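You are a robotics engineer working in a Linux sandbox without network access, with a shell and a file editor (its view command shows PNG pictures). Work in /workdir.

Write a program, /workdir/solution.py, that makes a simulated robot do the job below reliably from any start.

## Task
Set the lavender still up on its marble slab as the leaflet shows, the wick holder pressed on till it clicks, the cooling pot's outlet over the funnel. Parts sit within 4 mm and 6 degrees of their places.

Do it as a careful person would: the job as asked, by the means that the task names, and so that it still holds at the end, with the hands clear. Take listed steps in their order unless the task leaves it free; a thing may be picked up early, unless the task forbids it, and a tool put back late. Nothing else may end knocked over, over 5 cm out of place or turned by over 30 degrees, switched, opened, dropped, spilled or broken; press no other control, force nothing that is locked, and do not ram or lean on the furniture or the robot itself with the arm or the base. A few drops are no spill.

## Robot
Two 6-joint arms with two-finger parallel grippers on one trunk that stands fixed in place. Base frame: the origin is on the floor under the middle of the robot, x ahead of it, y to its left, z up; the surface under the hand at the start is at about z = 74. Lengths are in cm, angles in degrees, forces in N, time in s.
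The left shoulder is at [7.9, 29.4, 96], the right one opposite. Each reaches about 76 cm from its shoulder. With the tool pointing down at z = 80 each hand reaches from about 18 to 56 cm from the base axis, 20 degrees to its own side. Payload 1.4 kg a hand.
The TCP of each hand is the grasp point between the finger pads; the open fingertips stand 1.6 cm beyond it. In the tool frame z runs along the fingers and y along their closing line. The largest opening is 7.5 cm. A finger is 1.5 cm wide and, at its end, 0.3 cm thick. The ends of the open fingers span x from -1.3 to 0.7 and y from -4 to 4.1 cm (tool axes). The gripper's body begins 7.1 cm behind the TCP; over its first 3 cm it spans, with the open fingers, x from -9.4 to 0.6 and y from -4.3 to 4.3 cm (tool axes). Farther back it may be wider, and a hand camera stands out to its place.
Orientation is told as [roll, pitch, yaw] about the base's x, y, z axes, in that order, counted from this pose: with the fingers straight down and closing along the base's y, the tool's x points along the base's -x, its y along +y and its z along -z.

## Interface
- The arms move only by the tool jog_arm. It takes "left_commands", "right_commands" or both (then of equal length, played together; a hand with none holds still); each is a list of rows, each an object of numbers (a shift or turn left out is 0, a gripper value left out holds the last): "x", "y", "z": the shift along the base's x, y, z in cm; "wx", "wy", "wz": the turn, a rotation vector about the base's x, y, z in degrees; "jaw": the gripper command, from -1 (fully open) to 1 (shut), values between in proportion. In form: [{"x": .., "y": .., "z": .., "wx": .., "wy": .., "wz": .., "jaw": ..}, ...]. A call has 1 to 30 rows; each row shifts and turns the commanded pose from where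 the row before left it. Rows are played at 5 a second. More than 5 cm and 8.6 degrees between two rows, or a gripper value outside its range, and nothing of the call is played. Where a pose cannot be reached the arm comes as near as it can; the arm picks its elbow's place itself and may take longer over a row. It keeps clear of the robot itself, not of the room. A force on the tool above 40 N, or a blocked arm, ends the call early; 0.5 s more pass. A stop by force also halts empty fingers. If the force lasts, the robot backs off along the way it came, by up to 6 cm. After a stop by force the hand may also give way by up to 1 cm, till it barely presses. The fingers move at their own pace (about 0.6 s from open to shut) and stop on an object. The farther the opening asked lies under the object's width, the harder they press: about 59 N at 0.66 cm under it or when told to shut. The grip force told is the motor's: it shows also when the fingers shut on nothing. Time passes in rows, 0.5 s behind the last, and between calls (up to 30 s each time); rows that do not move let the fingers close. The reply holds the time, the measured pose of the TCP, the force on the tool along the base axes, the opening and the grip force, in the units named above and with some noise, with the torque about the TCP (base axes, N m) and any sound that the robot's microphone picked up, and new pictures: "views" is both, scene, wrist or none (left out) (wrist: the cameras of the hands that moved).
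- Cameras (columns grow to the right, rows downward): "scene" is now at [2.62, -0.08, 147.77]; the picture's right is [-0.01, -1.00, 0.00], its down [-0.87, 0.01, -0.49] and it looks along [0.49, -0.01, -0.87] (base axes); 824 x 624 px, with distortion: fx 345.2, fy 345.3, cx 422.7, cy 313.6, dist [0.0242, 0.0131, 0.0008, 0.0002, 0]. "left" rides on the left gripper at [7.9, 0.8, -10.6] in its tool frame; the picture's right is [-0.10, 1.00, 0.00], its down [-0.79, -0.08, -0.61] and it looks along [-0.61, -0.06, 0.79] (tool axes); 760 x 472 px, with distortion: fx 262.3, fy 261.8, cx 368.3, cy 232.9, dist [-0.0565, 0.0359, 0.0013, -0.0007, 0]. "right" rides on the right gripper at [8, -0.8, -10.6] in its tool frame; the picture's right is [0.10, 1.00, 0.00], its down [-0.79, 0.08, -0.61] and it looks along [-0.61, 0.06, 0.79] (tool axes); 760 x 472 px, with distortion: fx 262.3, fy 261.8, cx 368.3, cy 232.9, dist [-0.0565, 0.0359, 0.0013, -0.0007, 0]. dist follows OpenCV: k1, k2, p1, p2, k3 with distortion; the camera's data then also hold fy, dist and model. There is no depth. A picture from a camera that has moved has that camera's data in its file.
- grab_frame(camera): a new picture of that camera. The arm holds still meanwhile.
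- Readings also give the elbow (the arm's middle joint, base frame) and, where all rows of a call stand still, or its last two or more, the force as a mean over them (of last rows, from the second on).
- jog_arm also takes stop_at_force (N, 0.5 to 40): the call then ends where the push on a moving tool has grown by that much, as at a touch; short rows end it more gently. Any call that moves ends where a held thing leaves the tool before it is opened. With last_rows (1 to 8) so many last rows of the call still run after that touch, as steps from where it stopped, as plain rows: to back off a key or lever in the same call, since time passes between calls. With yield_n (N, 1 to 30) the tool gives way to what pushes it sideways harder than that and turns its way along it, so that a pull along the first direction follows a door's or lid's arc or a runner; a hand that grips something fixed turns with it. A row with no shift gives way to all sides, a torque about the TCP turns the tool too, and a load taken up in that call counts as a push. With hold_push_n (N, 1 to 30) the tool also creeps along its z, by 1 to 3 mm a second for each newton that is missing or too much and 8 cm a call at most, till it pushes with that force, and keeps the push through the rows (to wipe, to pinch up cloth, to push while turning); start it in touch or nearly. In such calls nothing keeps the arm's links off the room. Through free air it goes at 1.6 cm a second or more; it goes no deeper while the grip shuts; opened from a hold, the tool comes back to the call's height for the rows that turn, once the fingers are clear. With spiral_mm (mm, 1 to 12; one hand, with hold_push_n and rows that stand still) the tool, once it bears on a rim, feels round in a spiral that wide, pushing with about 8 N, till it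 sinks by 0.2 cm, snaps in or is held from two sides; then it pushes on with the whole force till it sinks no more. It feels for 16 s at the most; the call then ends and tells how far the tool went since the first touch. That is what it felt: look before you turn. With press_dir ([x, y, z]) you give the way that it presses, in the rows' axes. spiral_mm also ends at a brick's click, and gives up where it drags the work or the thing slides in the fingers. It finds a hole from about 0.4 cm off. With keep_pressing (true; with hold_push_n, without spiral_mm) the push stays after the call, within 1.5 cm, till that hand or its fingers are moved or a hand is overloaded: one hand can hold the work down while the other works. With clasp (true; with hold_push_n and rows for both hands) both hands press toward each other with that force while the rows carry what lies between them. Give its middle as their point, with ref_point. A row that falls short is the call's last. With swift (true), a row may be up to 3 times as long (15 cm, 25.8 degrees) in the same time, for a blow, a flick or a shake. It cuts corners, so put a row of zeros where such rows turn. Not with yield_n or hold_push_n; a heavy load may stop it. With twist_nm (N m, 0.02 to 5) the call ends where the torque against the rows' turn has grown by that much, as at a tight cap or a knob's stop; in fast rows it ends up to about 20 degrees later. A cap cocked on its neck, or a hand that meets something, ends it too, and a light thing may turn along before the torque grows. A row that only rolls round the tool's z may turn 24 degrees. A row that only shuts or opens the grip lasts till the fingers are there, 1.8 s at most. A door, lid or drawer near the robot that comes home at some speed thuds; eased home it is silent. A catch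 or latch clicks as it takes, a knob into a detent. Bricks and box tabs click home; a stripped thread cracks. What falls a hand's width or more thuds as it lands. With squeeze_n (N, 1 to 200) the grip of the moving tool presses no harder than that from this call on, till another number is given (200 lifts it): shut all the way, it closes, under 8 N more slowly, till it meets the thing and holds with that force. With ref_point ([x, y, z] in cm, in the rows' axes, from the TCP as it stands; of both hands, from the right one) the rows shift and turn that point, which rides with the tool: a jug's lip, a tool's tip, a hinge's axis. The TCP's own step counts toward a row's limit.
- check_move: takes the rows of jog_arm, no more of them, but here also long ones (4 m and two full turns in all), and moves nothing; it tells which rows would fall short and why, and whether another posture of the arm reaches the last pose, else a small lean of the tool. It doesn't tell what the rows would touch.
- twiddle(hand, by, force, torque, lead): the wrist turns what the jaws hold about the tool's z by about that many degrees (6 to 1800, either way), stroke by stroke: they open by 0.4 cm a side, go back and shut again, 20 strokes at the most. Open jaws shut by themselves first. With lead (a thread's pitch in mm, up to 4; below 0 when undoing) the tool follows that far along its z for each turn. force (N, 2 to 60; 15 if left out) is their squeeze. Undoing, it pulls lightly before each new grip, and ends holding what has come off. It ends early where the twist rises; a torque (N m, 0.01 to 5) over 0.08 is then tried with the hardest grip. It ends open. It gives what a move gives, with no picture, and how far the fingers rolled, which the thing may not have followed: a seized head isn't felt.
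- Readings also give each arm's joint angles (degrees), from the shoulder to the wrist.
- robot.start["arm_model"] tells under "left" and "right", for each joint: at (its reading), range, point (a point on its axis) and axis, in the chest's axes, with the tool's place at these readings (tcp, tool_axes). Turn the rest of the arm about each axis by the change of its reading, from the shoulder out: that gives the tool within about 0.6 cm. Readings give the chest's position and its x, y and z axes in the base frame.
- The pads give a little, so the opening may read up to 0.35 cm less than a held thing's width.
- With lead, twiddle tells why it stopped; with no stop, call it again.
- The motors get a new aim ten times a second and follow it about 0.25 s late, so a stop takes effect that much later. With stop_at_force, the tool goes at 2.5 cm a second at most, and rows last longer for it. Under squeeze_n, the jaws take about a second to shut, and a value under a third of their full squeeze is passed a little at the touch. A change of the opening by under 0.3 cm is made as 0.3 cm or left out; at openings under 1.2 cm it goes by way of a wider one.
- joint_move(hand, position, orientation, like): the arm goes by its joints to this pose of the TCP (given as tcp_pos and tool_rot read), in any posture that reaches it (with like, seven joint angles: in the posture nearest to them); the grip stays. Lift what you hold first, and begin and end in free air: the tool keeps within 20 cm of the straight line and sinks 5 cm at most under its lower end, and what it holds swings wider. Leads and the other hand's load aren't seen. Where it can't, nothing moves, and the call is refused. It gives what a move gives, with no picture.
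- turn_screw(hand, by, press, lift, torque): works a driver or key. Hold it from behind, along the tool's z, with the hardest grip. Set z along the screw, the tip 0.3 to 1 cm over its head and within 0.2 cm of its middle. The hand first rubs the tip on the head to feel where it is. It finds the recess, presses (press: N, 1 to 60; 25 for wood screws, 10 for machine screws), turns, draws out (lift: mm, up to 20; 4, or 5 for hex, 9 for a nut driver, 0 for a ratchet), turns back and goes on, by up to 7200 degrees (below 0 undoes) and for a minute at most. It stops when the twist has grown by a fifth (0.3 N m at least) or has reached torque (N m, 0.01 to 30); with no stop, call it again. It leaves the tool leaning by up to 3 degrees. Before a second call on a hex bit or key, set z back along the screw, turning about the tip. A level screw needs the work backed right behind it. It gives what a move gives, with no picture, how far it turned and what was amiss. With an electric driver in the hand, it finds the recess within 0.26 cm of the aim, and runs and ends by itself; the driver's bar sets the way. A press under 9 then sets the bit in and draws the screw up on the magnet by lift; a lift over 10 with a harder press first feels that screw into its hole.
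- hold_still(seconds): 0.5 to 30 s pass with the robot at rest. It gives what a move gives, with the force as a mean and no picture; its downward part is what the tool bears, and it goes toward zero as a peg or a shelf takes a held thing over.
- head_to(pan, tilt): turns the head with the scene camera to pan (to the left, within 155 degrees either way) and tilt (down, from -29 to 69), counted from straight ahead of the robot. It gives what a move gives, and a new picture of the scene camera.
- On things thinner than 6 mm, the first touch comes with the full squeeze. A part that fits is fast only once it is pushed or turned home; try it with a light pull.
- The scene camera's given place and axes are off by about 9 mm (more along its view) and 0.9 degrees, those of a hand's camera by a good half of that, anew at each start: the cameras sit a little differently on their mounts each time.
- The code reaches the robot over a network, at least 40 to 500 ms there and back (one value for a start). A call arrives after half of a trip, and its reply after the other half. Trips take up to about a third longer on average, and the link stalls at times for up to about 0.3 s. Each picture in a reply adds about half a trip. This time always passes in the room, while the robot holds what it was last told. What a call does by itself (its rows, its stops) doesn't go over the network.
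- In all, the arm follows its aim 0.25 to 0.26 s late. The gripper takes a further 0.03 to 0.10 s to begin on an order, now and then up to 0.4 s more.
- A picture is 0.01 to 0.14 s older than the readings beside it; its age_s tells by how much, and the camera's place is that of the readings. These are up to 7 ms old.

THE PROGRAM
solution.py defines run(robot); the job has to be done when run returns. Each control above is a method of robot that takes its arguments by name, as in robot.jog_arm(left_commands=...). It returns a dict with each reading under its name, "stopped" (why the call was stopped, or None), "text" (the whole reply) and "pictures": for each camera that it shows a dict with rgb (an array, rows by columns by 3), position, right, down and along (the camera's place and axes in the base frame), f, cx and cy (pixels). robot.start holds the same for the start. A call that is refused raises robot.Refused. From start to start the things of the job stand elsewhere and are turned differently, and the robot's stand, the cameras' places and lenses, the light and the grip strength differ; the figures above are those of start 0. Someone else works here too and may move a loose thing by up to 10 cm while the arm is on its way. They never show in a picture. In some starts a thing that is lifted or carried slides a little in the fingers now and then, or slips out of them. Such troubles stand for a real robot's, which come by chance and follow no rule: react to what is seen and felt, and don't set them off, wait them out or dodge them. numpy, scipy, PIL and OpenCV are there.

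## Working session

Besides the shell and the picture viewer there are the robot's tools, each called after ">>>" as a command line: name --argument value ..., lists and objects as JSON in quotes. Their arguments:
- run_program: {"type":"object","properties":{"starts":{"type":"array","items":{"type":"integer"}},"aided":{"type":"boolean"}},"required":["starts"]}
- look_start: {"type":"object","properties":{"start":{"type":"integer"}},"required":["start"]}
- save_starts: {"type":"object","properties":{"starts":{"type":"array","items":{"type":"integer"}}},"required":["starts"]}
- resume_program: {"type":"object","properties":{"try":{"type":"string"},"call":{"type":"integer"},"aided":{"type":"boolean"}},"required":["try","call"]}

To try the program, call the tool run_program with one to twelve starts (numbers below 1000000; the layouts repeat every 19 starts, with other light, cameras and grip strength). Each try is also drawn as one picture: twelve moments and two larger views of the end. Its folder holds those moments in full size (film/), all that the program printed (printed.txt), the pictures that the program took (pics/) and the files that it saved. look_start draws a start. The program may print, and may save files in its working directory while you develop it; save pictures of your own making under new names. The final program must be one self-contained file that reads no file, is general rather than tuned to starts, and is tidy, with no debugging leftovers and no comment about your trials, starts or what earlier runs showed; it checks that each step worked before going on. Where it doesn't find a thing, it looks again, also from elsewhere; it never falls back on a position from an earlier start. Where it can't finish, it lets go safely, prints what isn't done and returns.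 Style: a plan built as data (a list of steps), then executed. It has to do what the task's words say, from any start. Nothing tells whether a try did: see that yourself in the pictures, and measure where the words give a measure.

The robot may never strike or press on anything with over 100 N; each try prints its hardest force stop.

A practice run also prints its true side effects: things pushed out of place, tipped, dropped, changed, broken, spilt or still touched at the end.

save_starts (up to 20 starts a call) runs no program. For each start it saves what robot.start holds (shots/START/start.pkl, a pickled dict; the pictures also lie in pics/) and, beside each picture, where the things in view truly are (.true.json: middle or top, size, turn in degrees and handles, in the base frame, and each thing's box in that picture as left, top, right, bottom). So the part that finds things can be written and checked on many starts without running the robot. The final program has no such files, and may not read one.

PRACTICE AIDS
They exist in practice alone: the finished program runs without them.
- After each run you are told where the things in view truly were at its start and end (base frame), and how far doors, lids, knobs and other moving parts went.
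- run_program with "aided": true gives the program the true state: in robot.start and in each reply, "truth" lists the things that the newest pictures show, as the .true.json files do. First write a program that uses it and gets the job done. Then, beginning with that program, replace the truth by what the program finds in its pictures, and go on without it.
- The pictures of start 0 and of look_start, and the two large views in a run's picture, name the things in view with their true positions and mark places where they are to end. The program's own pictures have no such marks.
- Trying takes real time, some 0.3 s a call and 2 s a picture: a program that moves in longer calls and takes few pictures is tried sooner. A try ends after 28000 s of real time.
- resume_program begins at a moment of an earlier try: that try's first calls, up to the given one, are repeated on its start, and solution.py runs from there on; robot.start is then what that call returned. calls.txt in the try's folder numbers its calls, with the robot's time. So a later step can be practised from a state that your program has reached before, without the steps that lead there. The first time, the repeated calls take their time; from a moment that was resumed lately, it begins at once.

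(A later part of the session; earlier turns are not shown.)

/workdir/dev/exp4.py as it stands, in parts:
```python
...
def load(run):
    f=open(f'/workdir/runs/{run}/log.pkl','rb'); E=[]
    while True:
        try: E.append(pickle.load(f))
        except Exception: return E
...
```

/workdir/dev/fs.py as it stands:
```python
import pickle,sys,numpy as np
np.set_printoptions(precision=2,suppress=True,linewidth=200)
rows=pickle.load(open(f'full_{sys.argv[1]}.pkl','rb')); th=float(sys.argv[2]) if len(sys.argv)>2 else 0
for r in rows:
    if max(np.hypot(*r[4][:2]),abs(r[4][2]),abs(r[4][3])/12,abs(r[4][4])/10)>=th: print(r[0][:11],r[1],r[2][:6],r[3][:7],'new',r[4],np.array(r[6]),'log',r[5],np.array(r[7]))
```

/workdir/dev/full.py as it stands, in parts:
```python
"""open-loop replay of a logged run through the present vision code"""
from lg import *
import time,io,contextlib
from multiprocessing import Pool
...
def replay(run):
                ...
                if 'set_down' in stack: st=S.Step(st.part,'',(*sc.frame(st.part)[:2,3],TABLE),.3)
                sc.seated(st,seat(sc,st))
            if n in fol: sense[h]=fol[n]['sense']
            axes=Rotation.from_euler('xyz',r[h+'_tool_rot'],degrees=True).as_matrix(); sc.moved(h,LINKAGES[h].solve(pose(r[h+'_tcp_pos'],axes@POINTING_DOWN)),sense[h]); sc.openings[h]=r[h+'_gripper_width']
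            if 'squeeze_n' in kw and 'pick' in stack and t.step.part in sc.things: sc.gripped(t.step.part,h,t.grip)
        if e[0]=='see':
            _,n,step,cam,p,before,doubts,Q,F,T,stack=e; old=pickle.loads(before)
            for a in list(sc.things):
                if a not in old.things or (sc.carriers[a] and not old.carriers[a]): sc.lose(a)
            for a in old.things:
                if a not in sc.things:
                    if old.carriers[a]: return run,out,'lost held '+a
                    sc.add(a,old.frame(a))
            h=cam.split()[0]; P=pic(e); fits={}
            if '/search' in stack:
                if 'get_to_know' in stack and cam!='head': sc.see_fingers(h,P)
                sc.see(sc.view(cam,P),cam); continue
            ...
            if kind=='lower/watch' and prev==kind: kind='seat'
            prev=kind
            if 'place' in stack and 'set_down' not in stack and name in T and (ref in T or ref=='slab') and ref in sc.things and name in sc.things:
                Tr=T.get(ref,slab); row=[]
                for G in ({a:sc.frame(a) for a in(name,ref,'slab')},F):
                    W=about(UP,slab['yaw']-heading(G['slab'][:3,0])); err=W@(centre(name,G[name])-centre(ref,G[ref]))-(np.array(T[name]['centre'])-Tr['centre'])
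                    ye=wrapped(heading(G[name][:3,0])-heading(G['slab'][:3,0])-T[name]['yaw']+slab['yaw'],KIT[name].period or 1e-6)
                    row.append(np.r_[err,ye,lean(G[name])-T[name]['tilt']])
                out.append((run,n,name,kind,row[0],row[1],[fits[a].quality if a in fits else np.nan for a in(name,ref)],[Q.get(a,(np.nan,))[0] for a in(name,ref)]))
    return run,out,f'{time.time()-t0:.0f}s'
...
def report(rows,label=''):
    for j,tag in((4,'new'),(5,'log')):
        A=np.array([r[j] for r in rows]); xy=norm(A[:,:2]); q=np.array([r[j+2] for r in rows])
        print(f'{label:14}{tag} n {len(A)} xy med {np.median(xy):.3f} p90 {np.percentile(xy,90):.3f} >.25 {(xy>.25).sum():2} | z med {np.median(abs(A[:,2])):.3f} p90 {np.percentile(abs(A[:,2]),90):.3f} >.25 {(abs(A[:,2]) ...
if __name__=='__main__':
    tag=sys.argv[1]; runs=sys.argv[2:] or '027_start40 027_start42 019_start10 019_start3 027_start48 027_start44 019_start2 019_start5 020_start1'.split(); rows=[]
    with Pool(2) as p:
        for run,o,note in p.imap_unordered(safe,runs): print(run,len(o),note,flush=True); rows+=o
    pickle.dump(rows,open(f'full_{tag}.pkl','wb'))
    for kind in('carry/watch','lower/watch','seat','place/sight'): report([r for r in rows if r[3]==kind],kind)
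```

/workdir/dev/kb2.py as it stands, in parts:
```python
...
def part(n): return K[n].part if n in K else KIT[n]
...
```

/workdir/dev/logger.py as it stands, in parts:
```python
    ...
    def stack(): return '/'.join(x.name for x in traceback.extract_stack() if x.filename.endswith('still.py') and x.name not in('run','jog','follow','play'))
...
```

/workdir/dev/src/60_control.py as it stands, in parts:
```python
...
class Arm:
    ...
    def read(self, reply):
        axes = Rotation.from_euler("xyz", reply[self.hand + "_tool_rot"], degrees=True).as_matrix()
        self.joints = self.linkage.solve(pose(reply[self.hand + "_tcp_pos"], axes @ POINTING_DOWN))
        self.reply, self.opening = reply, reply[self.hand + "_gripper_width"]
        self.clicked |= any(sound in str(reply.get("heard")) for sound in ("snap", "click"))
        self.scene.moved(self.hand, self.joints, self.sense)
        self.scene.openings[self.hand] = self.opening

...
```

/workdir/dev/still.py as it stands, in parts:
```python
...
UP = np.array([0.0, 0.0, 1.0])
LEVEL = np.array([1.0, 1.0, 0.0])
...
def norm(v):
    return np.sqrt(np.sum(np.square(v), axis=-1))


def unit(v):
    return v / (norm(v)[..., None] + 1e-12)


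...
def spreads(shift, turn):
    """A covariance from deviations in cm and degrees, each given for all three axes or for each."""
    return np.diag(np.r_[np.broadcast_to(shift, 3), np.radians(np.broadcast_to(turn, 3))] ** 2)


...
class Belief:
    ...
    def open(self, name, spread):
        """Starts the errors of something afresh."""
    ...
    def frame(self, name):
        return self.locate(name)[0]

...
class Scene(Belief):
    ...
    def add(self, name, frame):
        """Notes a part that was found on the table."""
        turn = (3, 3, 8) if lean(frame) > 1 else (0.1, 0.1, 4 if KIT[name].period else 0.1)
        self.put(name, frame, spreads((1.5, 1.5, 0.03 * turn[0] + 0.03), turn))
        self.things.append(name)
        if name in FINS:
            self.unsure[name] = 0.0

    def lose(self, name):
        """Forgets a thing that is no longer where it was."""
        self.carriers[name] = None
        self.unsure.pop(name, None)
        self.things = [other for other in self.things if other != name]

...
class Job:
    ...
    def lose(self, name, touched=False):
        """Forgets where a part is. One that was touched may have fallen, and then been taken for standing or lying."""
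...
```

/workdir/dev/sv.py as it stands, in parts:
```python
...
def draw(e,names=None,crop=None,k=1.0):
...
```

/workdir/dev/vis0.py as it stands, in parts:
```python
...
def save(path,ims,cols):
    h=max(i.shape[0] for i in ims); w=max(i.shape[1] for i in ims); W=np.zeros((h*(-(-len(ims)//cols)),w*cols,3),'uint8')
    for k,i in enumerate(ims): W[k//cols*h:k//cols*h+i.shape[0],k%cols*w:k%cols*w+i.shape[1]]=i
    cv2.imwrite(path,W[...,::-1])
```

```bash
cd /workdir/dev && export OMP_NUM_THREADS=1 OPENBLAS_NUM_THREADS=1; python - <<'E'
s=open('full.py').read()
s=s.replace("""                if a not in old.things or (sc.carriers[a] and not old.carriers[a]): sc.lose(a)""","""                if a not in old.things or (sc.carriers[a] and not old.carriers[a]) or ('/search' in stack and norm(old.frame(a)[:3,3]-sc.frame(a)[:3,3])>2.5): sc.lose(a)""")
s=s.replace("""[Q.get(a,(np.nan,))[0] for a in(name,ref)]))""","""[Q.get(a,(np.nan,))[0] for a in(name,ref)],{a:sc.frame(a) for a in sc.things+[cam,h]}))""")
open('full.py','w').write(s)
E
cat > fv.py <<'E'
from sv import *
rows=pickle.load(open(f'full_{sys.argv[1]}.pkl','rb')); ims=[]
for a in sys.argv[2:]:
    run,ns=a.split(':'); E=load(run)
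    for n in ns.split(','):
        e=list(next(e for e in E if e[0]=='see' and e[1]==int(n.rstrip('n')))); e[8]=next(r[8] for r in rows if r[0]==run and r[1]==e[1])
        ims.append(draw(e,() if 'n' in n else None,crop=(188,40,548,310),k=2))
save('../pics/a.png',ims,2)
E
time python full.py a; python fs.py a 0.2; python fv.py a 027_start48:34,34n,55 027_start44:40
```

```text
027_start40 57 46s
027_start42 70 52s
019_start10 56 47s
019_start3 56 42s
027_start48 12 11s
027_start44 10 33s
019_start2 40 35s
020_start1 0 Traceback (most recent call last):
  File "/workdir/dev/full.py", line 66, in safe
    try: return replay(run)
                ~~~~~~^^^^^
  File "/workdir/dev/full.py", line 54, in replay
    ref=t.step.onto; kind=stack.split('/')[-3]+'/'+stack.split('/')[-2]
                          ~~~~~~~~~~~~~~~~^^^^
IndexError: list index out of range

019_start5 40 47s
carry/watch   new n 81 xy med 0.073 p90 0.262 >.25  9 | z med 0.053 p90 0.131 >.25  2 | yaw>3  3 tilt>2.5  2 q [0.52 0.51]
carry/watch   log n 81 xy med 0.085 p90 0.296 >.25 12 | z med 0.054 p90 0.126 >.25  1 | yaw>3  5 tilt>2.5  1 q [0.52 0.5 ]
lower/watch   new n 89 xy med 0.076 p90 0.261 >.25 10 | z med 0.040 p90 0.131 >.25  4 | yaw>3  3 tilt>2.5  1 q [0.51 0.5 ]
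lower/watch   log n 89 xy med 0.092 p90 0.371 >.25 16 | z med 0.038 p90 0.141 >.25  4 | yaw>3  8 tilt>2.5  3 q [0.5 0.5]
seat          new n 89 xy med 0.086 p90 0.291 >.25 16 | z med 0.047 p90 0.111 >.25  4 | yaw>3  2 tilt>2.5  2 q [0.53 0.47]
seat          log n 89 xy med 0.104 p90 0.352 >.25 20 | z med 0.050 p90 0.125 >.25  4 | yaw>3  8 tilt>2.5  3 q [0.52 0.46]
place/sight   new n 77 xy med 0.062 p90 0.169 >.25  4 | z med 0.048 p90 0.073 >.25  4 | yaw>3  1 tilt>2.5  4 q [0.52 0.5 ]
place/sight   log n 77 xy med 0.066 p90 0.241 >.25  5 | z med 0.047 p90 0.076 >.25  4 | yaw>3  5 tilt>2.5  3 q [0.51 0.49]
027_start40 224 pot carry/w new [ 0.03 -0.05  0.09  2.42 -0.72] [0.58 0.65] log [-0.08 -0.07  0.12 -0.73  0.11] [0.64 0.65]
027_start40 225 pot lower/w new [ 0.04 -0.03  0.01  2.48 -0.06] [0.58 0.62] log [-0.08 -0.04  0.03 -0.64 -0.3 ] [0.62 0.62]
027_start40 238 coil carry/w new [ 0.17  0.04  0.02  0.   -2.1 ] [0.46 0.45] log [ 0.24  0.06  0.01 -0.   -2.1 ] [0.43 0.46]
027_start40 259 pipe carry/w new [ 0.8  -0.17  0.27  4.05 -4.66] [0.3 0.6] log [0.06 0.05 0.07 0.47 0.71] [0.48 0.59]
027_start40 260 pipe carry/w new [ 0.84 -0.11  0.32  3.76  4.36] [0.31 0.5 ] log [ 0.09  0.01  0.04  0.22 -0.85] [0.49 0.49]
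027_start40 261 pipe lower/w new [ 0.81 -0.1   0.35  3.87  4.36] [0.32 0.35] log [ 0.08  0.01  0.07  0.27 -0.82] [0.49 0.36]
027_start40 266 pipe seat new [ 0.79 -0.09  0.29  3.8   4.27] [0.28 0.47] log [ 0.06  0.02  0.01  0.19 -0.9 ] [0.49 0.48]
027_start42 231 pot seat new [-0.22  0.12  0.04 -0.22 -0.31] [0.65  nan] log [ -0.5   -0.03   0.05 -10.23  -2.38] [0.47 0.34]
027_start42 327 thermo carry/w new [-0.09 -0.26  0.02  0.   -0.85] [0.65 0.56] log [-0.09 -0.26  0.02  0.   -0.85] [0.67 0.55]
027_start42 328 thermo lower/w new [ 0.   -0.22  0.03 -0.   -0.84] [0.69 0.53] log [-0.   -0.21  0.03 -0.   -0.83] [0.69 0.54]
019_start10 48 wick h carry/w new [-0.21  0.12  0.18 -0.   -0.11] [0.38 0.69] log [-0.19  0.1   0.17  0.   -0.1 ] [0.38 0.72]
019_start10 49 wick h lower/w new [-0.16  0.18  0.15  0.    0.13] [0.34 0.64] log [-0.16  0.16  0.15  0.    0.12] [0.37 0.66]
019_start10 53 wick h seat new [-0.21  0.16  0.06  0.    0.52] [0.37 0.6 ] log [-0.2   0.14  0.05 -0.    0.51] [0.36 0.6 ]
019_start10 256 pipe seat new [ 0.26  0.04 -0.05  1.96 -0.58] [0.44 0.55] log [ 0.32  0.05 -0.06  2.44 -0.5 ] [0.44 0.55]
019_start10 259 pipe lower/w new [ 1.19 -0.03 -0.2   8.94 -0.13] [0.32 0.62] log [ 1.32 -0.03 -0.14 10.11 -0.15] [0.27 0.63]
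019_start10 267 pipe place/s new [  0.52  -0.32   1.65   5.69 -18.93] [0.16 0.53] log [  1.14  -0.29   1.64  10.26 -18.97] [0.13 0.52]
019_start3 51 wick h seat new [ 0.02 -0.02 -0.03 -0.   -2.54] [0.35 0.58] log [ 0.03 -0.03 -0.04 -0.   -2.54] [0.35 0.58]
019_start3 148 flask carry/w new [ 0.32  0.02 -0.05 -0.   -0.82] [0.33 0.41] log [ 0.34  0.07 -0.05  0.   -0.72] [0.32 0.32]
019_start3 149 flask lower/w new [ 0.2   0.04 -0.15 -0.   -0.35] [0.33 0.32] log [ 0.25  0.09 -0.13  0.   -0.47] [0.34 0.29]
019_start3 154 flask seat new [ 0.28  0.1  -0.13  0.   -0.56] [0.31 0.31] log [ 0.3   0.14 -0.15 -0.   -0.48] [0.33 0.31]
019_start3 157 flask place/s new [ 0.25 -0.02 -0.06  0.    0.08] [0.34 0.35] log [ 0.19 -0.05 -0.08 -0.    0.16] [0.33 0.29]
019_start3 168 funnel seat new [ 0.16  0.24  0.03  0.   -0.42] [0.36 0.28] log [ 0.21  0.27  0.06 -0.   -0.58] [0.39 0.24]
019_start3 194 pot carry/w new [ 0.02 -0.2   0.05 -5.45 -0.3 ] [0.4  0.44] log [ 0.01 -0.17  0.02 -4.31 -1.28] [0.38 0.43]
019_start3 195 pot lower/w new [ 0.05 -0.22  0.02 -6.07 -0.74] [0.41 0.43] log [ 0.03 -0.17 -0.01 -4.15 -1.43] [0.38 0.43]
019_start3 198 pot seat new [ 0.06 -0.25 -0.04 -5.24 -1.26] [0.39 0.34] log [ 0.06 -0.19 -0.08 -3.86 -1.55] [0.4  0.34]
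019_start3 209 coil carry/w new [ 0.28  0.16  0.03  0.   -0.23] [0.61 0.58] log [ 0.26  0.23  0.04 -0.   -0.22] [0.58 0.56]
019_start3 210 coil lower/w new [ 0.3   0.21  0.02  0.   -0.67] [0.51 0.64] log [ 0.29  0.29  0.03 -0.   -0.62] [0.46 0.66]
019_start3 216 coil seat new [ 0.18  0.26  0.01  0.   -0.57] [0.74 0.51] log [ 0.18  0.35  0.01  0.   -0.64] [ nan 0.52]
027_start48 33 burner carry/w new [ 0.16 -0.21 -0.13  0.   -0.49] [0.48 0.4 ] log [ 0.11 -0.52 -0.42  0.   -0.85] [0.5  0.28]
027_start48 34 burner lower/w new [ 0.13 -0.22 -0.1  -0.   -0.04] [0.48 0.38] log [ 0.05 -0.54 -0.4   0.   -0.46] [0.47 0.27]
027_start48 42 burner seat new [ 0.14 -0.22 -0.08  0.    0.39] [0.56 0.4 ] log [ 0.05 -0.55 -0.39 -0.    0.21] [0.59 0.28]
027_start48 45 burner place/s new [ 0.25 -0.38 -0.32  0.   -2.81] [0.36 0.45] log [ 0.19 -0.4  -0.35  0.   -2.46] [0.36 0.31]
027_start48 54 burner carry/w new [ 0.19  0.08 -0.11 -0.   -1.79] [0.5  0.45] log [ 0.2   0.09 -0.1  -0.   -1.81] [0.5  0.41]
027_start48 87 wick h attempt new [-0.45  0.36  1.02  0.   -6.8 ] [0.13 0.16] log [-0.53  0.45  1.04  0.   -6.92] [0.14 0.16]
027_start44 39 burner carry/w new [ 0.25 -0.22 -0.1  -0.   -0.61] [0.57 0.52] log [ 0.31 -0.26 -0.12  0.   -0.64] [0.59 0.5 ]
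027_start44 40 burner lower/w new [ 0.23 -0.17 -0.09 -0.   -0.38] [0.54 0.51] log [ 0.3  -0.22 -0.11 -0.   -0.41] [0.56 0.45]
027_start44 47 burner seat new [ 0.29 -0.16 -0.11 -0.   -0.41] [0.57 0.55] log [ 0.38 -0.21 -0.11  0.   -0.41] [0.56 0.54]
027_start44 49 burner lower/w new [ 0.24 -0.12 -0.    0.    0.2 ] [0.52 0.57] log [ 0.34 -0.17 -0.01 -0.    0.18] [0.52 0.53]
027_start44 77 wick h attempt new [-0.31  0.3   0.18  0.   -0.11] [0.37 0.46] log [-0.21  0.23  0.14  0.   -0.09] [0.37 0.46]
019_start2 170 funnel seat new [ 0.27  0.32  0.23  0.   -0.53] [0.5  0.12] log [ 0.28  0.35  0.22  0.   -0.59] [0.51 0.12]
019_start2 173 funnel lower/w new [ 0.51  0.49  0.49  0.   -0.36] [0.56 0.21] log [ 0.53  0.53  0.49  0.   -0.36] [0.54 0.2 ]
019_start2 178 funnel seat new [ 1.08  0.95  0.58  0.   -0.75] [0.53 0.08] log [ 1.1   0.98  0.57 -0.   -0.78] [0.55 0.07]
019_start2 181 funnel lower/w new [ 1.24  1.02  0.59 -0.   -0.21] [0.57 0.1 ] log [ 1.27  1.05  0.59 -0.   -0.25] [0.58 0.08]
019_start2 185 funnel seat new [ 1.53  1.26  0.72 -0.   -0.58] [0.61 0.1 ] log [ 1.55  1.31  0.71  0.   -0.71] [0.65 0.1 ]
019_start2 188 funnel place/s new [  4.22   3.77   4.68   0.   -60.97] [0.08 0.1 ] log [  4.23   3.72   4.68  -0.   -60.98] [0.06 0.1 ]
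019_start5 30 burner carry/w new [ 0.28  0.11 -0.05  0.   -0.78] [0.55 0.46] log [ 0.29  0.1  -0.06  0.   -0.78] [0.55 0.44]
019_start5 180 flask carry/w new [ 0.28  0.06 -0.07 -0.    1.89] [0.45 0.43] log [ 0.22  0.   -0.04  0.    0.41] [0.35 0.41]
019_start5 181 flask lower/w new [ 0.27  0.01 -0.02  0.    1.85] [0.39 0.48] log [ 0.19 -0.08 -0.02 -0.    0.25] [0.31 0.47]
019_start5 184 flask seat new [ 0.26  0.04 -0.09  0.    1.93] [0.35 0.42] log [ 0.16 -0.07 -0.09 -0.    0.15] [0.28 0.42]
019_start5 187 flask place/s new [ 0.2  -0.03 -0.02  0.    0.13] [0.35 0.52] log [ 0.18 -0.04 -0.01  0.    0.06] [0.33 0.53]
019_start5 204 funnel seat new [ 0.28  0.16  0.24 -0.   -0.85] [0.39 0.19] log [ 0.27  0.16  0.24  0.   -0.82] [0.39 0.19]
019_start5 207 funnel lower/w new [ 2.44  2.17  0.58 -0.   -1.72] [0.44 0.1 ] log [ 2.44  2.17  0.57  0.   -1.62] [0.44 0.1 ]
019_start5 210 funnel seat new [ 2.3   2.15  0.56 -0.   -1.6 ] [0.42 0.12] log [ 2.31  2.15  0.56 -0.   -1.53] [0.41 0.13]
019_start5 213 funnel place/s new [  4.93   2.53   4.48  -0.   -60.95] [0.12 0.08] log [  5.12   2.65   4.51   0.   -60.98] [0.12 0.07]
real	2m55.011s
user	5m12.821s
sys	0m9.624s
```

View /workdir/pics/a.png

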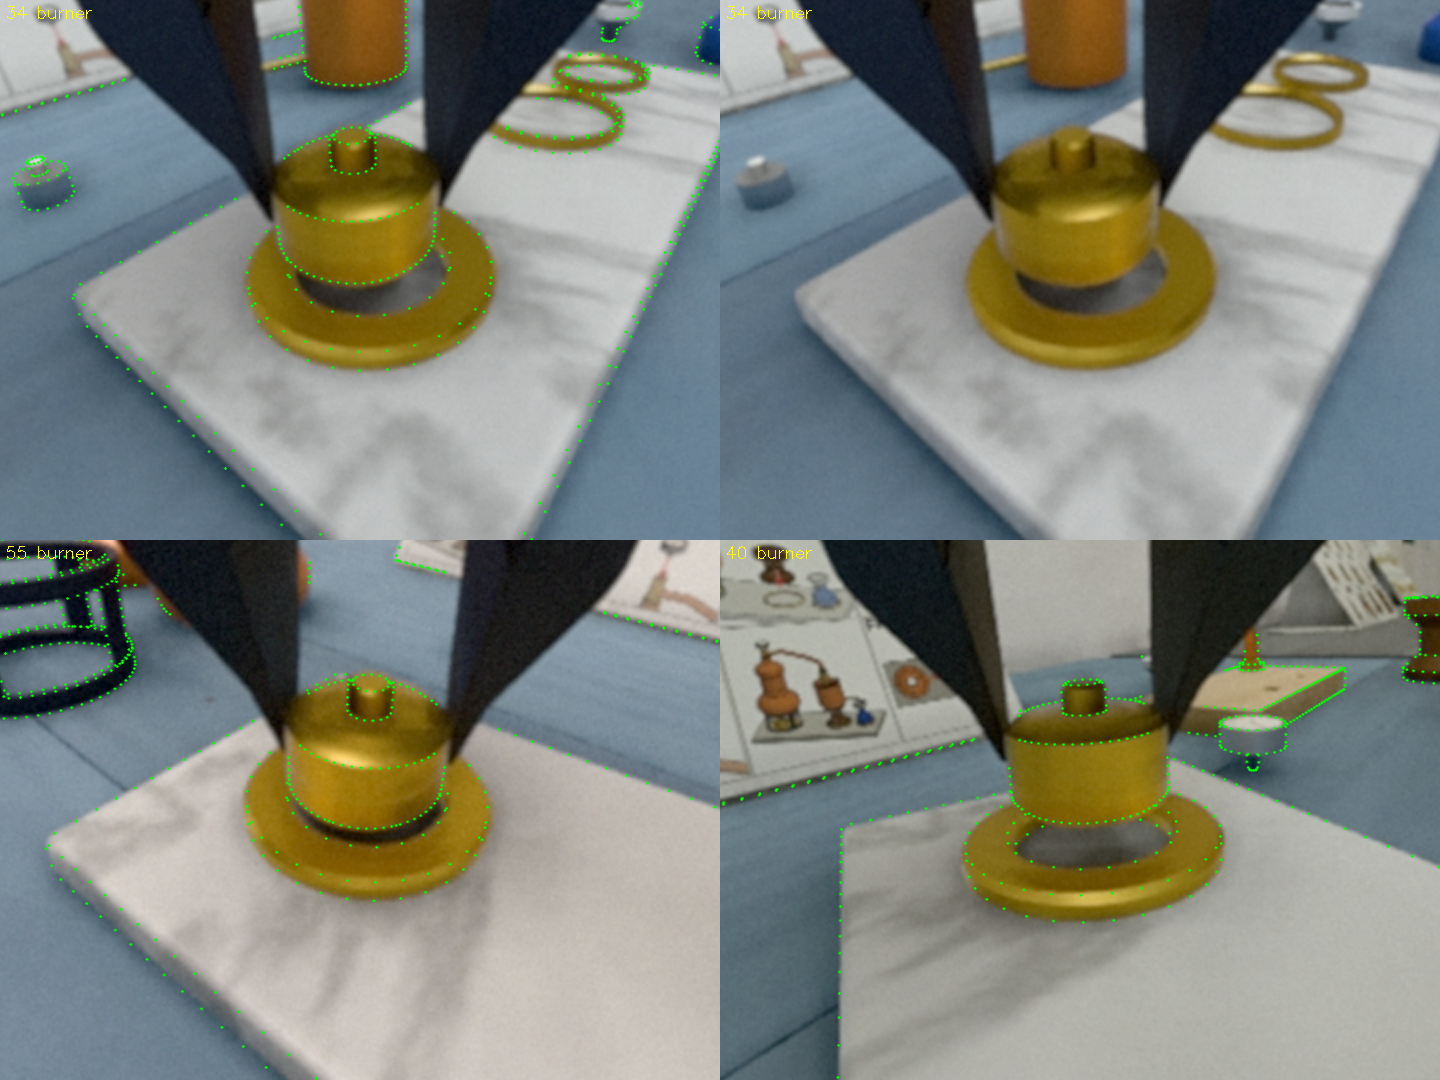

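```bash
cd /workdir/dev && export OMP_NUM_THREADS=1 OPENBLAS_NUM_THREADS=1; python - <<'E'
s=open('full.py').read()
s=s.replace('from lg import *\n','''import os,sys
if os.environ.get('VAR'):
    src=open('/workdir/dev/still.py').read()
    for pair in os.environ['VAR'].split(';;'):
        a,b=pair.split('=>'); assert a in src,a; src=src.replace(a,b.replace('\\\\n','\\n'))
    d=f'/tmp/var{os.getpid()}'; os.makedirs(d,exist_ok=True); open(d+'/still.py','w').write(src); sys.path.insert(0,d)
from lg import *
''',1)
s=s.replace("kind=stack.split('/')[-3]+'/'+stack.split('/')[-2]","kind='/'.join(stack.split('/')[-3:-1])")
s=s.replace("""    for kind in('carry/watch','lower/watch','seat','place/sight'): report([r for r in rows if r[3]==kind],kind)""","""    summary(rows)""")
s=s.replace("if __name__=='__main__':","""def summary(rows):
    rows=[r for r in rows if not(r[2]=='funnel' and r[0]<'020' and r[7][1]<.22)]
    for kind in('lower/watch','seat','place/sight'): report([r for r in rows if r[3]==kind],kind)
    print(' '.join(f"{a[:3]} {np.sqrt(np.mean([min(norm(r[4][:2]),.5)**2 for r in rows if r[2]==a and r[3]=='lower/watch'])):.2f}" for a in dict.fromkeys(r[2] for r in rows)))
if __name__=='__main__':""")
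s=s.replace("for j,tag in((4,'new'),(5,'log')):","for j,tag in((4,'new'),):").replace("xy med {np.median(xy):.3f}","xy rms {np.sqrt(np.mean(np.minimum(xy,.5)**2)):.3f} med {np.median(xy):.3f}")
s=s.replace("print(run,len(o),note,flush=True); rows+=o","rows+=o; len(note)>5 and print(run,note)")
s=s.replace("019_start5 020_start1'","019_start5 013_start0 013_start1'")
open('full.py','w').write(s)
E
time python full.py a
```

```text
lower/watch   new n 115 xy rms 0.132 med 0.076 p90 0.193 >.25  7 | z med 0.041 p90 0.128 >.25  1 | yaw>3  3 tilt>2.5  1 q [0.53 0.53]
seat          new n 113 xy rms 0.128 med 0.079 p90 0.197 >.25 11 | z med 0.045 p90 0.101 >.25  1 | yaw>3  2 tilt>2.5  2 q [0.54 0.5 ]
place/sight   new n 103 xy rms 0.108 med 0.064 p90 0.148 >.25  2 | z med 0.046 p90 0.076 >.25  2 | yaw>3  1 tilt>2.5  2 q [0.54 0.52]
bur 0.17 wic 0.11 tri 0.05 boi 0.10 col 0.06 sie 0.09 dom 0.09 fla 0.15 fun 0.10 ped 0.07 pot 0.11 coi 0.19 pip 0.28 the 0.12
real	3m43.457s
user	6m34.554s
sys	0m15.200s
```

```bash
cd /workdir/dev && export OMP_NUM_THREADS=1 OPENBLAS_NUM_THREADS=1; cat > var1.sh <<'E'
r(){ echo "== $1: $2"; VAR="$2" python full.py $1; }
r b 'spread = spread + np.diag(np.repeat([0.02, 0.002], 3) ** 2)=>spread = 2.5*spread + np.diag(np.repeat([0.06, 0.004], 3) ** 2)'
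r c 'max(1.6 * found.quality, 0.25)=>max(found.quality + 0.09, 0.25)'
r d 'part.radius / 25=>part.radius / 45;;crease=0.6),
    ring=>crease=0.6),
    ring' 
E
cat > var1.sh <<'E'
r(){ echo "== $1: $2"; VAR="$2" python full.py $1; }
r b 'spread = spread + np.diag(np.repeat([0.02, 0.002], 3) ** 2)=>spread = 2.5*spread + np.diag(np.repeat([0.06, 0.004], 3) ** 2)'
r c 'max(1.6 * found.quality, 0.25)=>max(found.quality + 0.09, 0.25)'
r d 'part.radius / 25=>part.radius / 45;;x=-9.3, crease=0.6=>x=-9.3, crease=0.6, clarity=2;;x=4.21, crease=0.6=>x=4.21, crease=0.6, clarity=2;;x=11.44, crease=0.6=>x=11.44, crease=0.6, clarity=2'
r e 'SLACK_SPREAD = spreads(0.1, 0.18)=>SLACK_SPREAD = spreads(0.15, 0.3)'
E
bash var1.sh > var1.log 2>&1; cat var1.log
```

```text
Still running in the background as job /tmp/bash_jobs.1000/057e3a2e4559 (pid 9476).
```

```bash
cd /workdir/dev && cat var1.log
```

```text
== b: spread = spread + np.diag(np.repeat([0.02, 0.002], 3) ** 2)=>spread = 2.5*spread + np.diag(np.repeat([0.06, 0.004], 3) ** 2)
lower/watch   new n 115 xy rms 0.110 med 0.074 p90 0.147 >.25  3 | z med 0.038 p90 0.115 >.25  0 | yaw>3  1 tilt>2.5  0 q [0.54 0.55]
seat          new n 113 xy rms 0.106 med 0.075 p90 0.138 >.25  3 | z med 0.044 p90 0.101 >.25  0 | yaw>3  0 tilt>2.5  0 q [0.56 0.53]
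place/sight   new n 103 xy rms 0.099 med 0.064 p90 0.147 >.25  1 | z med 0.046 p90 0.076 >.25  1 | yaw>3  1 tilt>2.5  1 q [0.55 0.54]
bur 0.11 wic 0.11 tri 0.05 boi 0.10 col 0.06 sie 0.08 dom 0.08 fla 0.15 fun 0.07 ped 0.08 pot 0.06 coi 0.18 pip 0.21 the 0.10
== c: max(1.6 * found.quality, 0.25)=>max(found.quality + 0.09, 0.25)
lower/watch   new n 115 xy rms 0.121 med 0.072 p90 0.193 >.25  6 | z med 0.042 p90 0.122 >.25  1 | yaw>3  1 tilt>2.5  2 q [0.53 0.53]
seat          new n 113 xy rms 0.129 med 0.078 p90 0.187 >.25  8 | z med 0.045 p90 0.105 >.25  1 | yaw>3  1 tilt>2.5  3 q [0.55 0.5 ]
place/sight   new n 103 xy rms 0.107 med 0.066 p90 0.146 >.25  2 | z med 0.045 p90 0.079 >.25  2 | yaw>3  1 tilt>2.5  4 q [0.55 0.52]
bur 0.17 wic 0.11 tri 0.05 boi 0.10 col 0.06 sie 0.09 dom 0.09 fla 0.15 fun 0.10 ped 0.07 pot 0.08 coi 0.18 pip 0.21 the 0.11
== d: part.radius / 25=>part.radius / 45;;x=-9.3, crease=0.6=>x=-9.3, crease=0.6, clarity=2;;x=4.21, crease=0.6=>x=4.21, crease=0.6, clarity=2;;x=11.44, crease=0.6=>x=11.44, crease=0.6, clarity=2
lower/watch   new n 115 xy rms 0.118 med 0.076 p90 0.181 >.25  4 | z med 0.039 p90 0.129 >.25  1 | yaw>3  0 tilt>2.5  1 q [0.53 0.53]
seat          new n 113 xy rms 0.124 med 0.076 p90 0.178 >.25  8 | z med 0.044 p90 0.105 >.25  0 | yaw>3  0 tilt>2.5  2 q [0.55 0.5 ]
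place/sight   new n 103 xy rms 0.103 med 0.063 p90 0.135 >.25  2 | z med 0.045 p90 0.077 >.25  2 | yaw>3  1 tilt>2.5  1 q [0.55 0.51]
bur 0.16 wic 0.11 tri 0.05 boi 0.10 col 0.06 sie 0.10 dom 0.09 fla 0.13 fun 0.11 ped 0.07 pot 0.07 coi 0.18 pip 0.21 the 0.12
== e: SLACK_SPREAD = spreads(0.1, 0.18)=>SLACK_SPREAD = spreads(0.15, 0.3)
lower/watch   new n 115 xy rms 0.108 med 0.074 p90 0.159 >.25  3 | z med 0.037 p90 0.108 >.25  1 | yaw>3  1 tilt>2.5  1 q [0.53 0.54]
seat          new n 113 xy rms 0.115 med 0.074 p90 0.159 >.25  4 | z med 0.042 p90 0.099 >.25  1 | yaw>3  1 tilt>2.5  2 q [0.55 0.51]
place/sight   new n 103 xy rms 0.103 med 0.063 p90 0.135 >.25  2 | z med 0.045 p90 0.074 >.25  2 | yaw>3  1 tilt>2.5  2 q [0.55 0.53]
bur 0.10 wic 0.11 tri 0.05 boi 0.10 col 0.06 sie 0.07 dom 0.08 fla 0.15 fun 0.09 ped 0.07 pot 0.08 coi 0.16 pip 0.20 the 0.10
```

```bash
cd /workdir/dev && export OMP_NUM_THREADS=1 OPENBLAS_NUM_THREADS=1; cat > var2.sh <<'E'
r(){ echo "== $1"; VAR="$2" python full.py $1; }
B='spread = spread + np.diag(np.repeat([0.02, 0.002], 3) ** 2)=>spread = 2.5*spread + np.diag(np.repeat([0.06, 0.004], 3) ** 2)'
B2='spread = spread + np.diag(np.repeat([0.02, 0.002], 3) ** 2)=>spread = 4*spread + np.diag(np.repeat([0.12, 0.008], 3) ** 2)'
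C='max(1.6 * found.quality, 0.25)=>max(found.quality + 0.11, 0.25)'
D='part.radius / 25=>part.radius / 45;;x=-9.3, crease=0.6=>x=-9.3, crease=0.6, clarity=2;;x=4.21, crease=0.6=>x=4.21, crease=0.6, clarity=2;;x=11.44, crease=0.6=>x=11.44, crease=0.6, clarity=2'
E='SLACK_SPREAD = spreads(0.1, 0.18)=>SLACK_SPREAD = spreads(0.15, 0.3)'
r f "$B;;$D;;$E"
r g "$B2;;$D;;$E"
r h "$B;;$C;;$D;;$E"
E
bash var2.sh > var2.log 2>&1; cat var2.log
```

```text
Still running in the background as job /tmp/bash_jobs.1000/50da5e3bed11 (pid 9666).
```

```bash
cd /workdir/dev && cat var2.log; python fs.py h 0.19 | grep -v "019_start[25] .*funnel" | cut -c1-150
```

```text
== f
lower/watch   new n 115 xy rms 0.109 med 0.074 p90 0.136 >.25  3 | z med 0.036 p90 0.106 >.25  0 | yaw>3  1 tilt>2.5  0 q [0.54 0.54]
seat          new n 113 xy rms 0.118 med 0.078 p90 0.145 >.25  5 | z med 0.041 p90 0.110 >.25  1 | yaw>3  1 tilt>2.5  1 q [0.56 0.52]
place/sight   new n 103 xy rms 0.096 med 0.062 p90 0.140 >.25  1 | z med 0.044 p90 0.075 >.25  1 | yaw>3  1 tilt>2.5  1 q [0.55 0.53]
bur 0.10 wic 0.10 tri 0.05 boi 0.11 col 0.07 sie 0.07 dom 0.07 fla 0.18 fun 0.07 ped 0.07 pot 0.06 coi 0.18 pip 0.20 the 0.09
== g
lower/watch   new n 115 xy rms 0.110 med 0.078 p90 0.139 >.25  4 | z med 0.038 p90 0.118 >.25  1 | yaw>3  1 tilt>2.5  0 q [0.54 0.55]
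seat          new n 113 xy rms 0.117 med 0.081 p90 0.157 >.25  3 | z med 0.039 p90 0.109 >.25  0 | yaw>3  1 tilt>2.5  0 q [0.56 0.53]
place/sight   new n 103 xy rms 0.098 med 0.063 p90 0.142 >.25  1 | z med 0.044 p90 0.076 >.25  2 | yaw>3  1 tilt>2.5  2 q [0.56 0.54]
bur 0.10 wic 0.10 tri 0.06 boi 0.11 col 0.07 sie 0.07 dom 0.08 fla 0.18 fun 0.08 ped 0.07 pot 0.07 coi 0.17 pip 0.20 the 0.10
== h
lower/watch   new n 115 xy rms 0.109 med 0.073 p90 0.136 >.25  3 | z med 0.035 p90 0.110 >.25  0 | yaw>3  1 tilt>2.5  1 q [0.54 0.55]
seat          new n 113 xy rms 0.111 med 0.081 p90 0.141 >.25  5 | z med 0.039 p90 0.105 >.25  1 | yaw>3  0 tilt>2.5  4 q [0.56 0.52]
place/sight   new n 103 xy rms 0.097 med 0.063 p90 0.140 >.25  1 | z med 0.043 p90 0.077 >.25  1 | yaw>3  1 tilt>2.5  2 q [0.56 0.53]
bur 0.10 wic 0.11 tri 0.05 boi 0.11 col 0.06 sie 0.07 dom 0.07 fla 0.18 fun 0.07 ped 0.07 pot 0.07 coi 0.18 pip 0.20 the 0.09
027_start40 224 pot carry/w new [ 0.01 -0.05  0.1   2.34 -0.55] [0.62 0.67] log [-0.08 -0.07  0.12 -0.73  0.11] [0.64 0.65]
027_start40 225 pot lower/w new [ 0.02 -0.03  0.01  2.46 -0.14] [0.6  0.62] log [-0.08 -0.04  0.03 -0.64 -0.3 ] [0.62 0.62]
027_start42 89 boiler carry/w new [-0.11  0.04  0.24 -0.    0.46] [0.49 0.57] log [-0.09  0.    0.18  0.    0.44] [0.49 0.57]
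027_start42 285 coil carry/w new [-0.06 -0.19  0.05  0.   -0.49] [0.46 0.61] log [ 0.27 -0.16  0.04  0.   -0.55] [0.46 0.6 ]
019_start10 53 wick h seat new [-0.21  0.16  0.01  0.    7.18] [0.55 0.65] log [-0.2   0.14  0.05 -0.    0.51] [0.36 0.6 ]
019_start10 59 wick h lower/w new [-0.13  0.08  0.    0.    8.16] [0.53 0.64] log [-0.13  0.06  0.07  0.   -1.95] [0.4  0.62]
019_start10 64 wick h seat new [-0.09  0.09  0.04  0.    8.49] [0.45 0.6 ] log [-0.09  0.09  0.09  0.   -1.66] [0.39 0.51]
019_start10 256 pipe seat new [ 0.32  0.06 -0.08  2.21 -0.53] [0.46 0.55] log [ 0.32  0.05 -0.06  2.44 -0.5 ] [0.44 0.55]
019_start10 259 pipe lower/w new [ 1.24 -0.02 -0.25  9.4   0.13] [0.38 0.63] log [ 1.32 -0.03 -0.14 10.11 -0.15] [0.27 0.63]
019_start10 267 pipe place/s new [  0.79  -0.32   1.65   7.65 -18.99] [0.13 0.52] log [  1.14  -0.29   1.64  10.26 -18.97] [0.13 0.52]
019_start3 51 wick h seat new [ 0.01 -0.01 -0.01 -0.   -2.27] [0.42 0.59] log [ 0.03 -0.03 -0.04 -0.   -2.54] [0.35 0.58]
019_start3 148 flask carry/w new [ 0.28  0.02 -0.04 -0.   -0.66] [0.33 0.49] log [ 0.34  0.07 -0.05  0.   -0.72] [0.32 0.32]
019_start3 149 flask lower/w new [ 0.24  0.07 -0.13 -0.   -0.76] [0.39 0.44] log [ 0.25  0.09 -0.13  0.   -0.47] [0.34 0.29]
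019_start3 154 flask seat new [ 0.32  0.17 -0.11  0.    0.18] [0.39 0.39] log [ 0.3   0.14 -0.15 -0.   -0.48] [0.33 0.31]
019_start3 209 coil carry/w new [ 0.27  0.13 -0.01 -0.   -0.14] [0.53 0.58] log [ 0.26  0.23  0.04 -0.   -0.22] [0.58 0.56]
019_start3 210 coil lower/w new [ 0.3   0.2  -0.    0.   -0.57] [0.44 0.66] log [ 0.29  0.29  0.03 -0.   -0.62] [0.46 0.66]
019_start3 216 coil seat new [ 0.18  0.23  0.01  0.   -0.43] [0.68 0.53] log [ 0.18  0.35  0.01  0.   -0.64] [ nan 0.52]
019_start3 251 thermo place/s new [-0.06 -0.05 -0.01  0.    3.63] [0.51 0.43] log [-0.   -0.02 -0.04  0.    0.12] [0.33 0.43]
027_start48 45 burner place/s new [ 0.15 -0.17 -0.15 -0.   -1.01] [0.41 0.43] log [ 0.19 -0.4  -0.35  0.   -2.46] [0.36 0.31]
027_start48 82 wick h seat new [ 0.    0.16 -0.03 -0.   11.96] [0.42 0.53] log [-0.16  0.22  0.04  0.   -0.34] [0.33 0.47]
027_start48 87 wick h attempt new [-1.04  1.27  0.66  0.    5.77] [0.36 0.31] log [-0.53  0.45  1.04  0.   -6.92] [0.14 0.16]
027_start44 77 wick h attempt new [-0.25  0.22  0.14 -0.   -0.05] [0.4  0.48] log [-0.21  0.23  0.14  0.   -0.09] [0.37 0.46]
019_start5 30 burner carry/w new [ 0.19  0.1  -0.03  0.   -0.63] [0.59 0.44] log [ 0.29  0.1  -0.06  0.   -0.78] [0.55 0.44]
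019_start5 115 column seat new [ 0.09  0.17 -0.03 -0.    0.49] [0.56 0.54] log [ 0.08  0.16 -0.03  0.    0.4 ] [0.56 0.52]
019_start5 180 flask carry/w new [ 0.35  0.1  -0.11  0.    0.53] [0.4  0.48] log [ 0.22  0.   -0.04  0.    0.41] [0.35 0.41]
019_start5 181 flask lower/w new [ 0.37  0.03 -0.05 -0.    0.5 ] [0.34 0.48] log [ 0.19 -0.08 -0.02 -0.    0.25] [0.31 0.47]
019_start5 184 flask seat new [ 0.38  0.05 -0.14 -0.    0.87] [0.38 0.43] log [ 0.16 -0.07 -0.09 -0.    0.15] [0.28 0.42]
013_start1 48 wick h lower/w new [-0.08  0.05  0.03 -0.   -1.93] [0.62 0.63] log [-0.11  0.09  0.05  0.   -2.58] [0.6  0.59]
013_start1 152 funnel seat new [  0.09   0.11   0.25   0.   -11.57] [0.25 0.56] log [ 0.   -0.09 -0.12  0.    1.31] [0.5  0.47]
```

```bash
cd /workdir/dev && export OMP_NUM_THREADS=1 OPENBLAS_NUM_THREADS=1; cat > fb.py <<'E'
import pickle,sys,numpy as np
from still import *
np.set_printoptions(precision=2,suppress=True,linewidth=200)
rows=pickle.load(open(f'full_{sys.argv[1]}.pkl','rb')); o={}; seen=set()
for r in rows:
    if r[3]=='lower/watch' and (r[0],r[2]) not in seen:
        seen.add((r[0],r[2])); F=r[8]; cam=next(k for k in F if 'camera' in k); d=unit((F[r[2]][:3,3]-F[cam][:3,3])*LEVEL); o.setdefault(r[2],[]).append((r[4][:3]@d,r[4][:3]@np.cross(UP,d),r[4][2]))
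for a in o: A=np.array(o[a]); print(f'{a[:6]:7}','mean',A.mean(0),'sd',A.std(0),'along',A[:,0])
E
python fb.py f; python fv.py f 019_start5:181,181n 019_start3:149,149n
```

```text
burner  mean [ 0.   -0.02  0.02] sd [0.07 0.06 0.05] along [-0.06  0.04 -0.11 -0.07  0.12  0.01  0.01  0.1   0.04 -0.08]
wick h  mean [-0.04  0.    0.05] sd [0.09 0.03 0.05] along [-0.08  0.01 -0.15 -0.01  0.06 -0.08 -0.07  0.15 -0.11 -0.09]
trivet  mean [ 0.01 -0.01  0.01] sd [0.03 0.04 0.03] along [-0.01  0.07  0.   -0.04  0.    0.02  0.01  0.02]
boiler  mean [-0.08  0.    0.09] sd [0.04 0.04 0.04] along [-0.13 -0.08 -0.07 -0.09  0.03 -0.12 -0.08 -0.09]
column  mean [0.03 0.02 0.02] sd [0.05 0.03 0.04] along [ 0.   -0.01  0.06  0.07  0.09  0.08  0.01 -0.04]
sieve   mean [ 0.03  0.   -0.02] sd [0.04 0.04 0.04] along [-0.01 -0.04  0.05  0.05  0.05  0.04  0.07  0.05]
dome    mean [-0.03  0.02  0.03] sd [0.06 0.03 0.05] along [-0.05 -0.06 -0.11  0.06 -0.08 -0.06  0.02  0.05]
flask   mean [ 0.04 -0.05  0.  ] sd [0.16 0.07 0.07] along [-0.13 -0.06 -0.01  0.24 -0.07  0.33  0.09 -0.08]
funnel  mean [-0.01  0.    0.02] sd [0.05 0.05 0.02] along [-0.   -0.08  0.07 -0.06 -0.06 -0.01  0.02  0.01]
pedest  mean [ 0.03 -0.01  0.02] sd [0.03 0.06 0.04] along [-0.    0.07  0.    0.04  0.03  0.06]
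pot     mean [-0.01 -0.02  0.07] sd [0.03 0.05 0.04] along [ 0.01  0.01 -0.   -0.05 -0.05  0.01]
coil    mean [-0.   -0.06  0.04] sd [0.16 0.05 0.05] along [-0.03 -0.13 -0.13  0.34 -0.08  0.01]
pipe    mean [0.02 0.01 0.05] sd [0.05 0.05 0.04] along [ 0.06  0.01  0.05 -0.   -0.07  0.07]
thermo  mean [-0.02 -0.03 -0.02] sd [0.06 0.05 0.07] along [ 0.04 -0.04 -0.12 -0.02  0.06]
```

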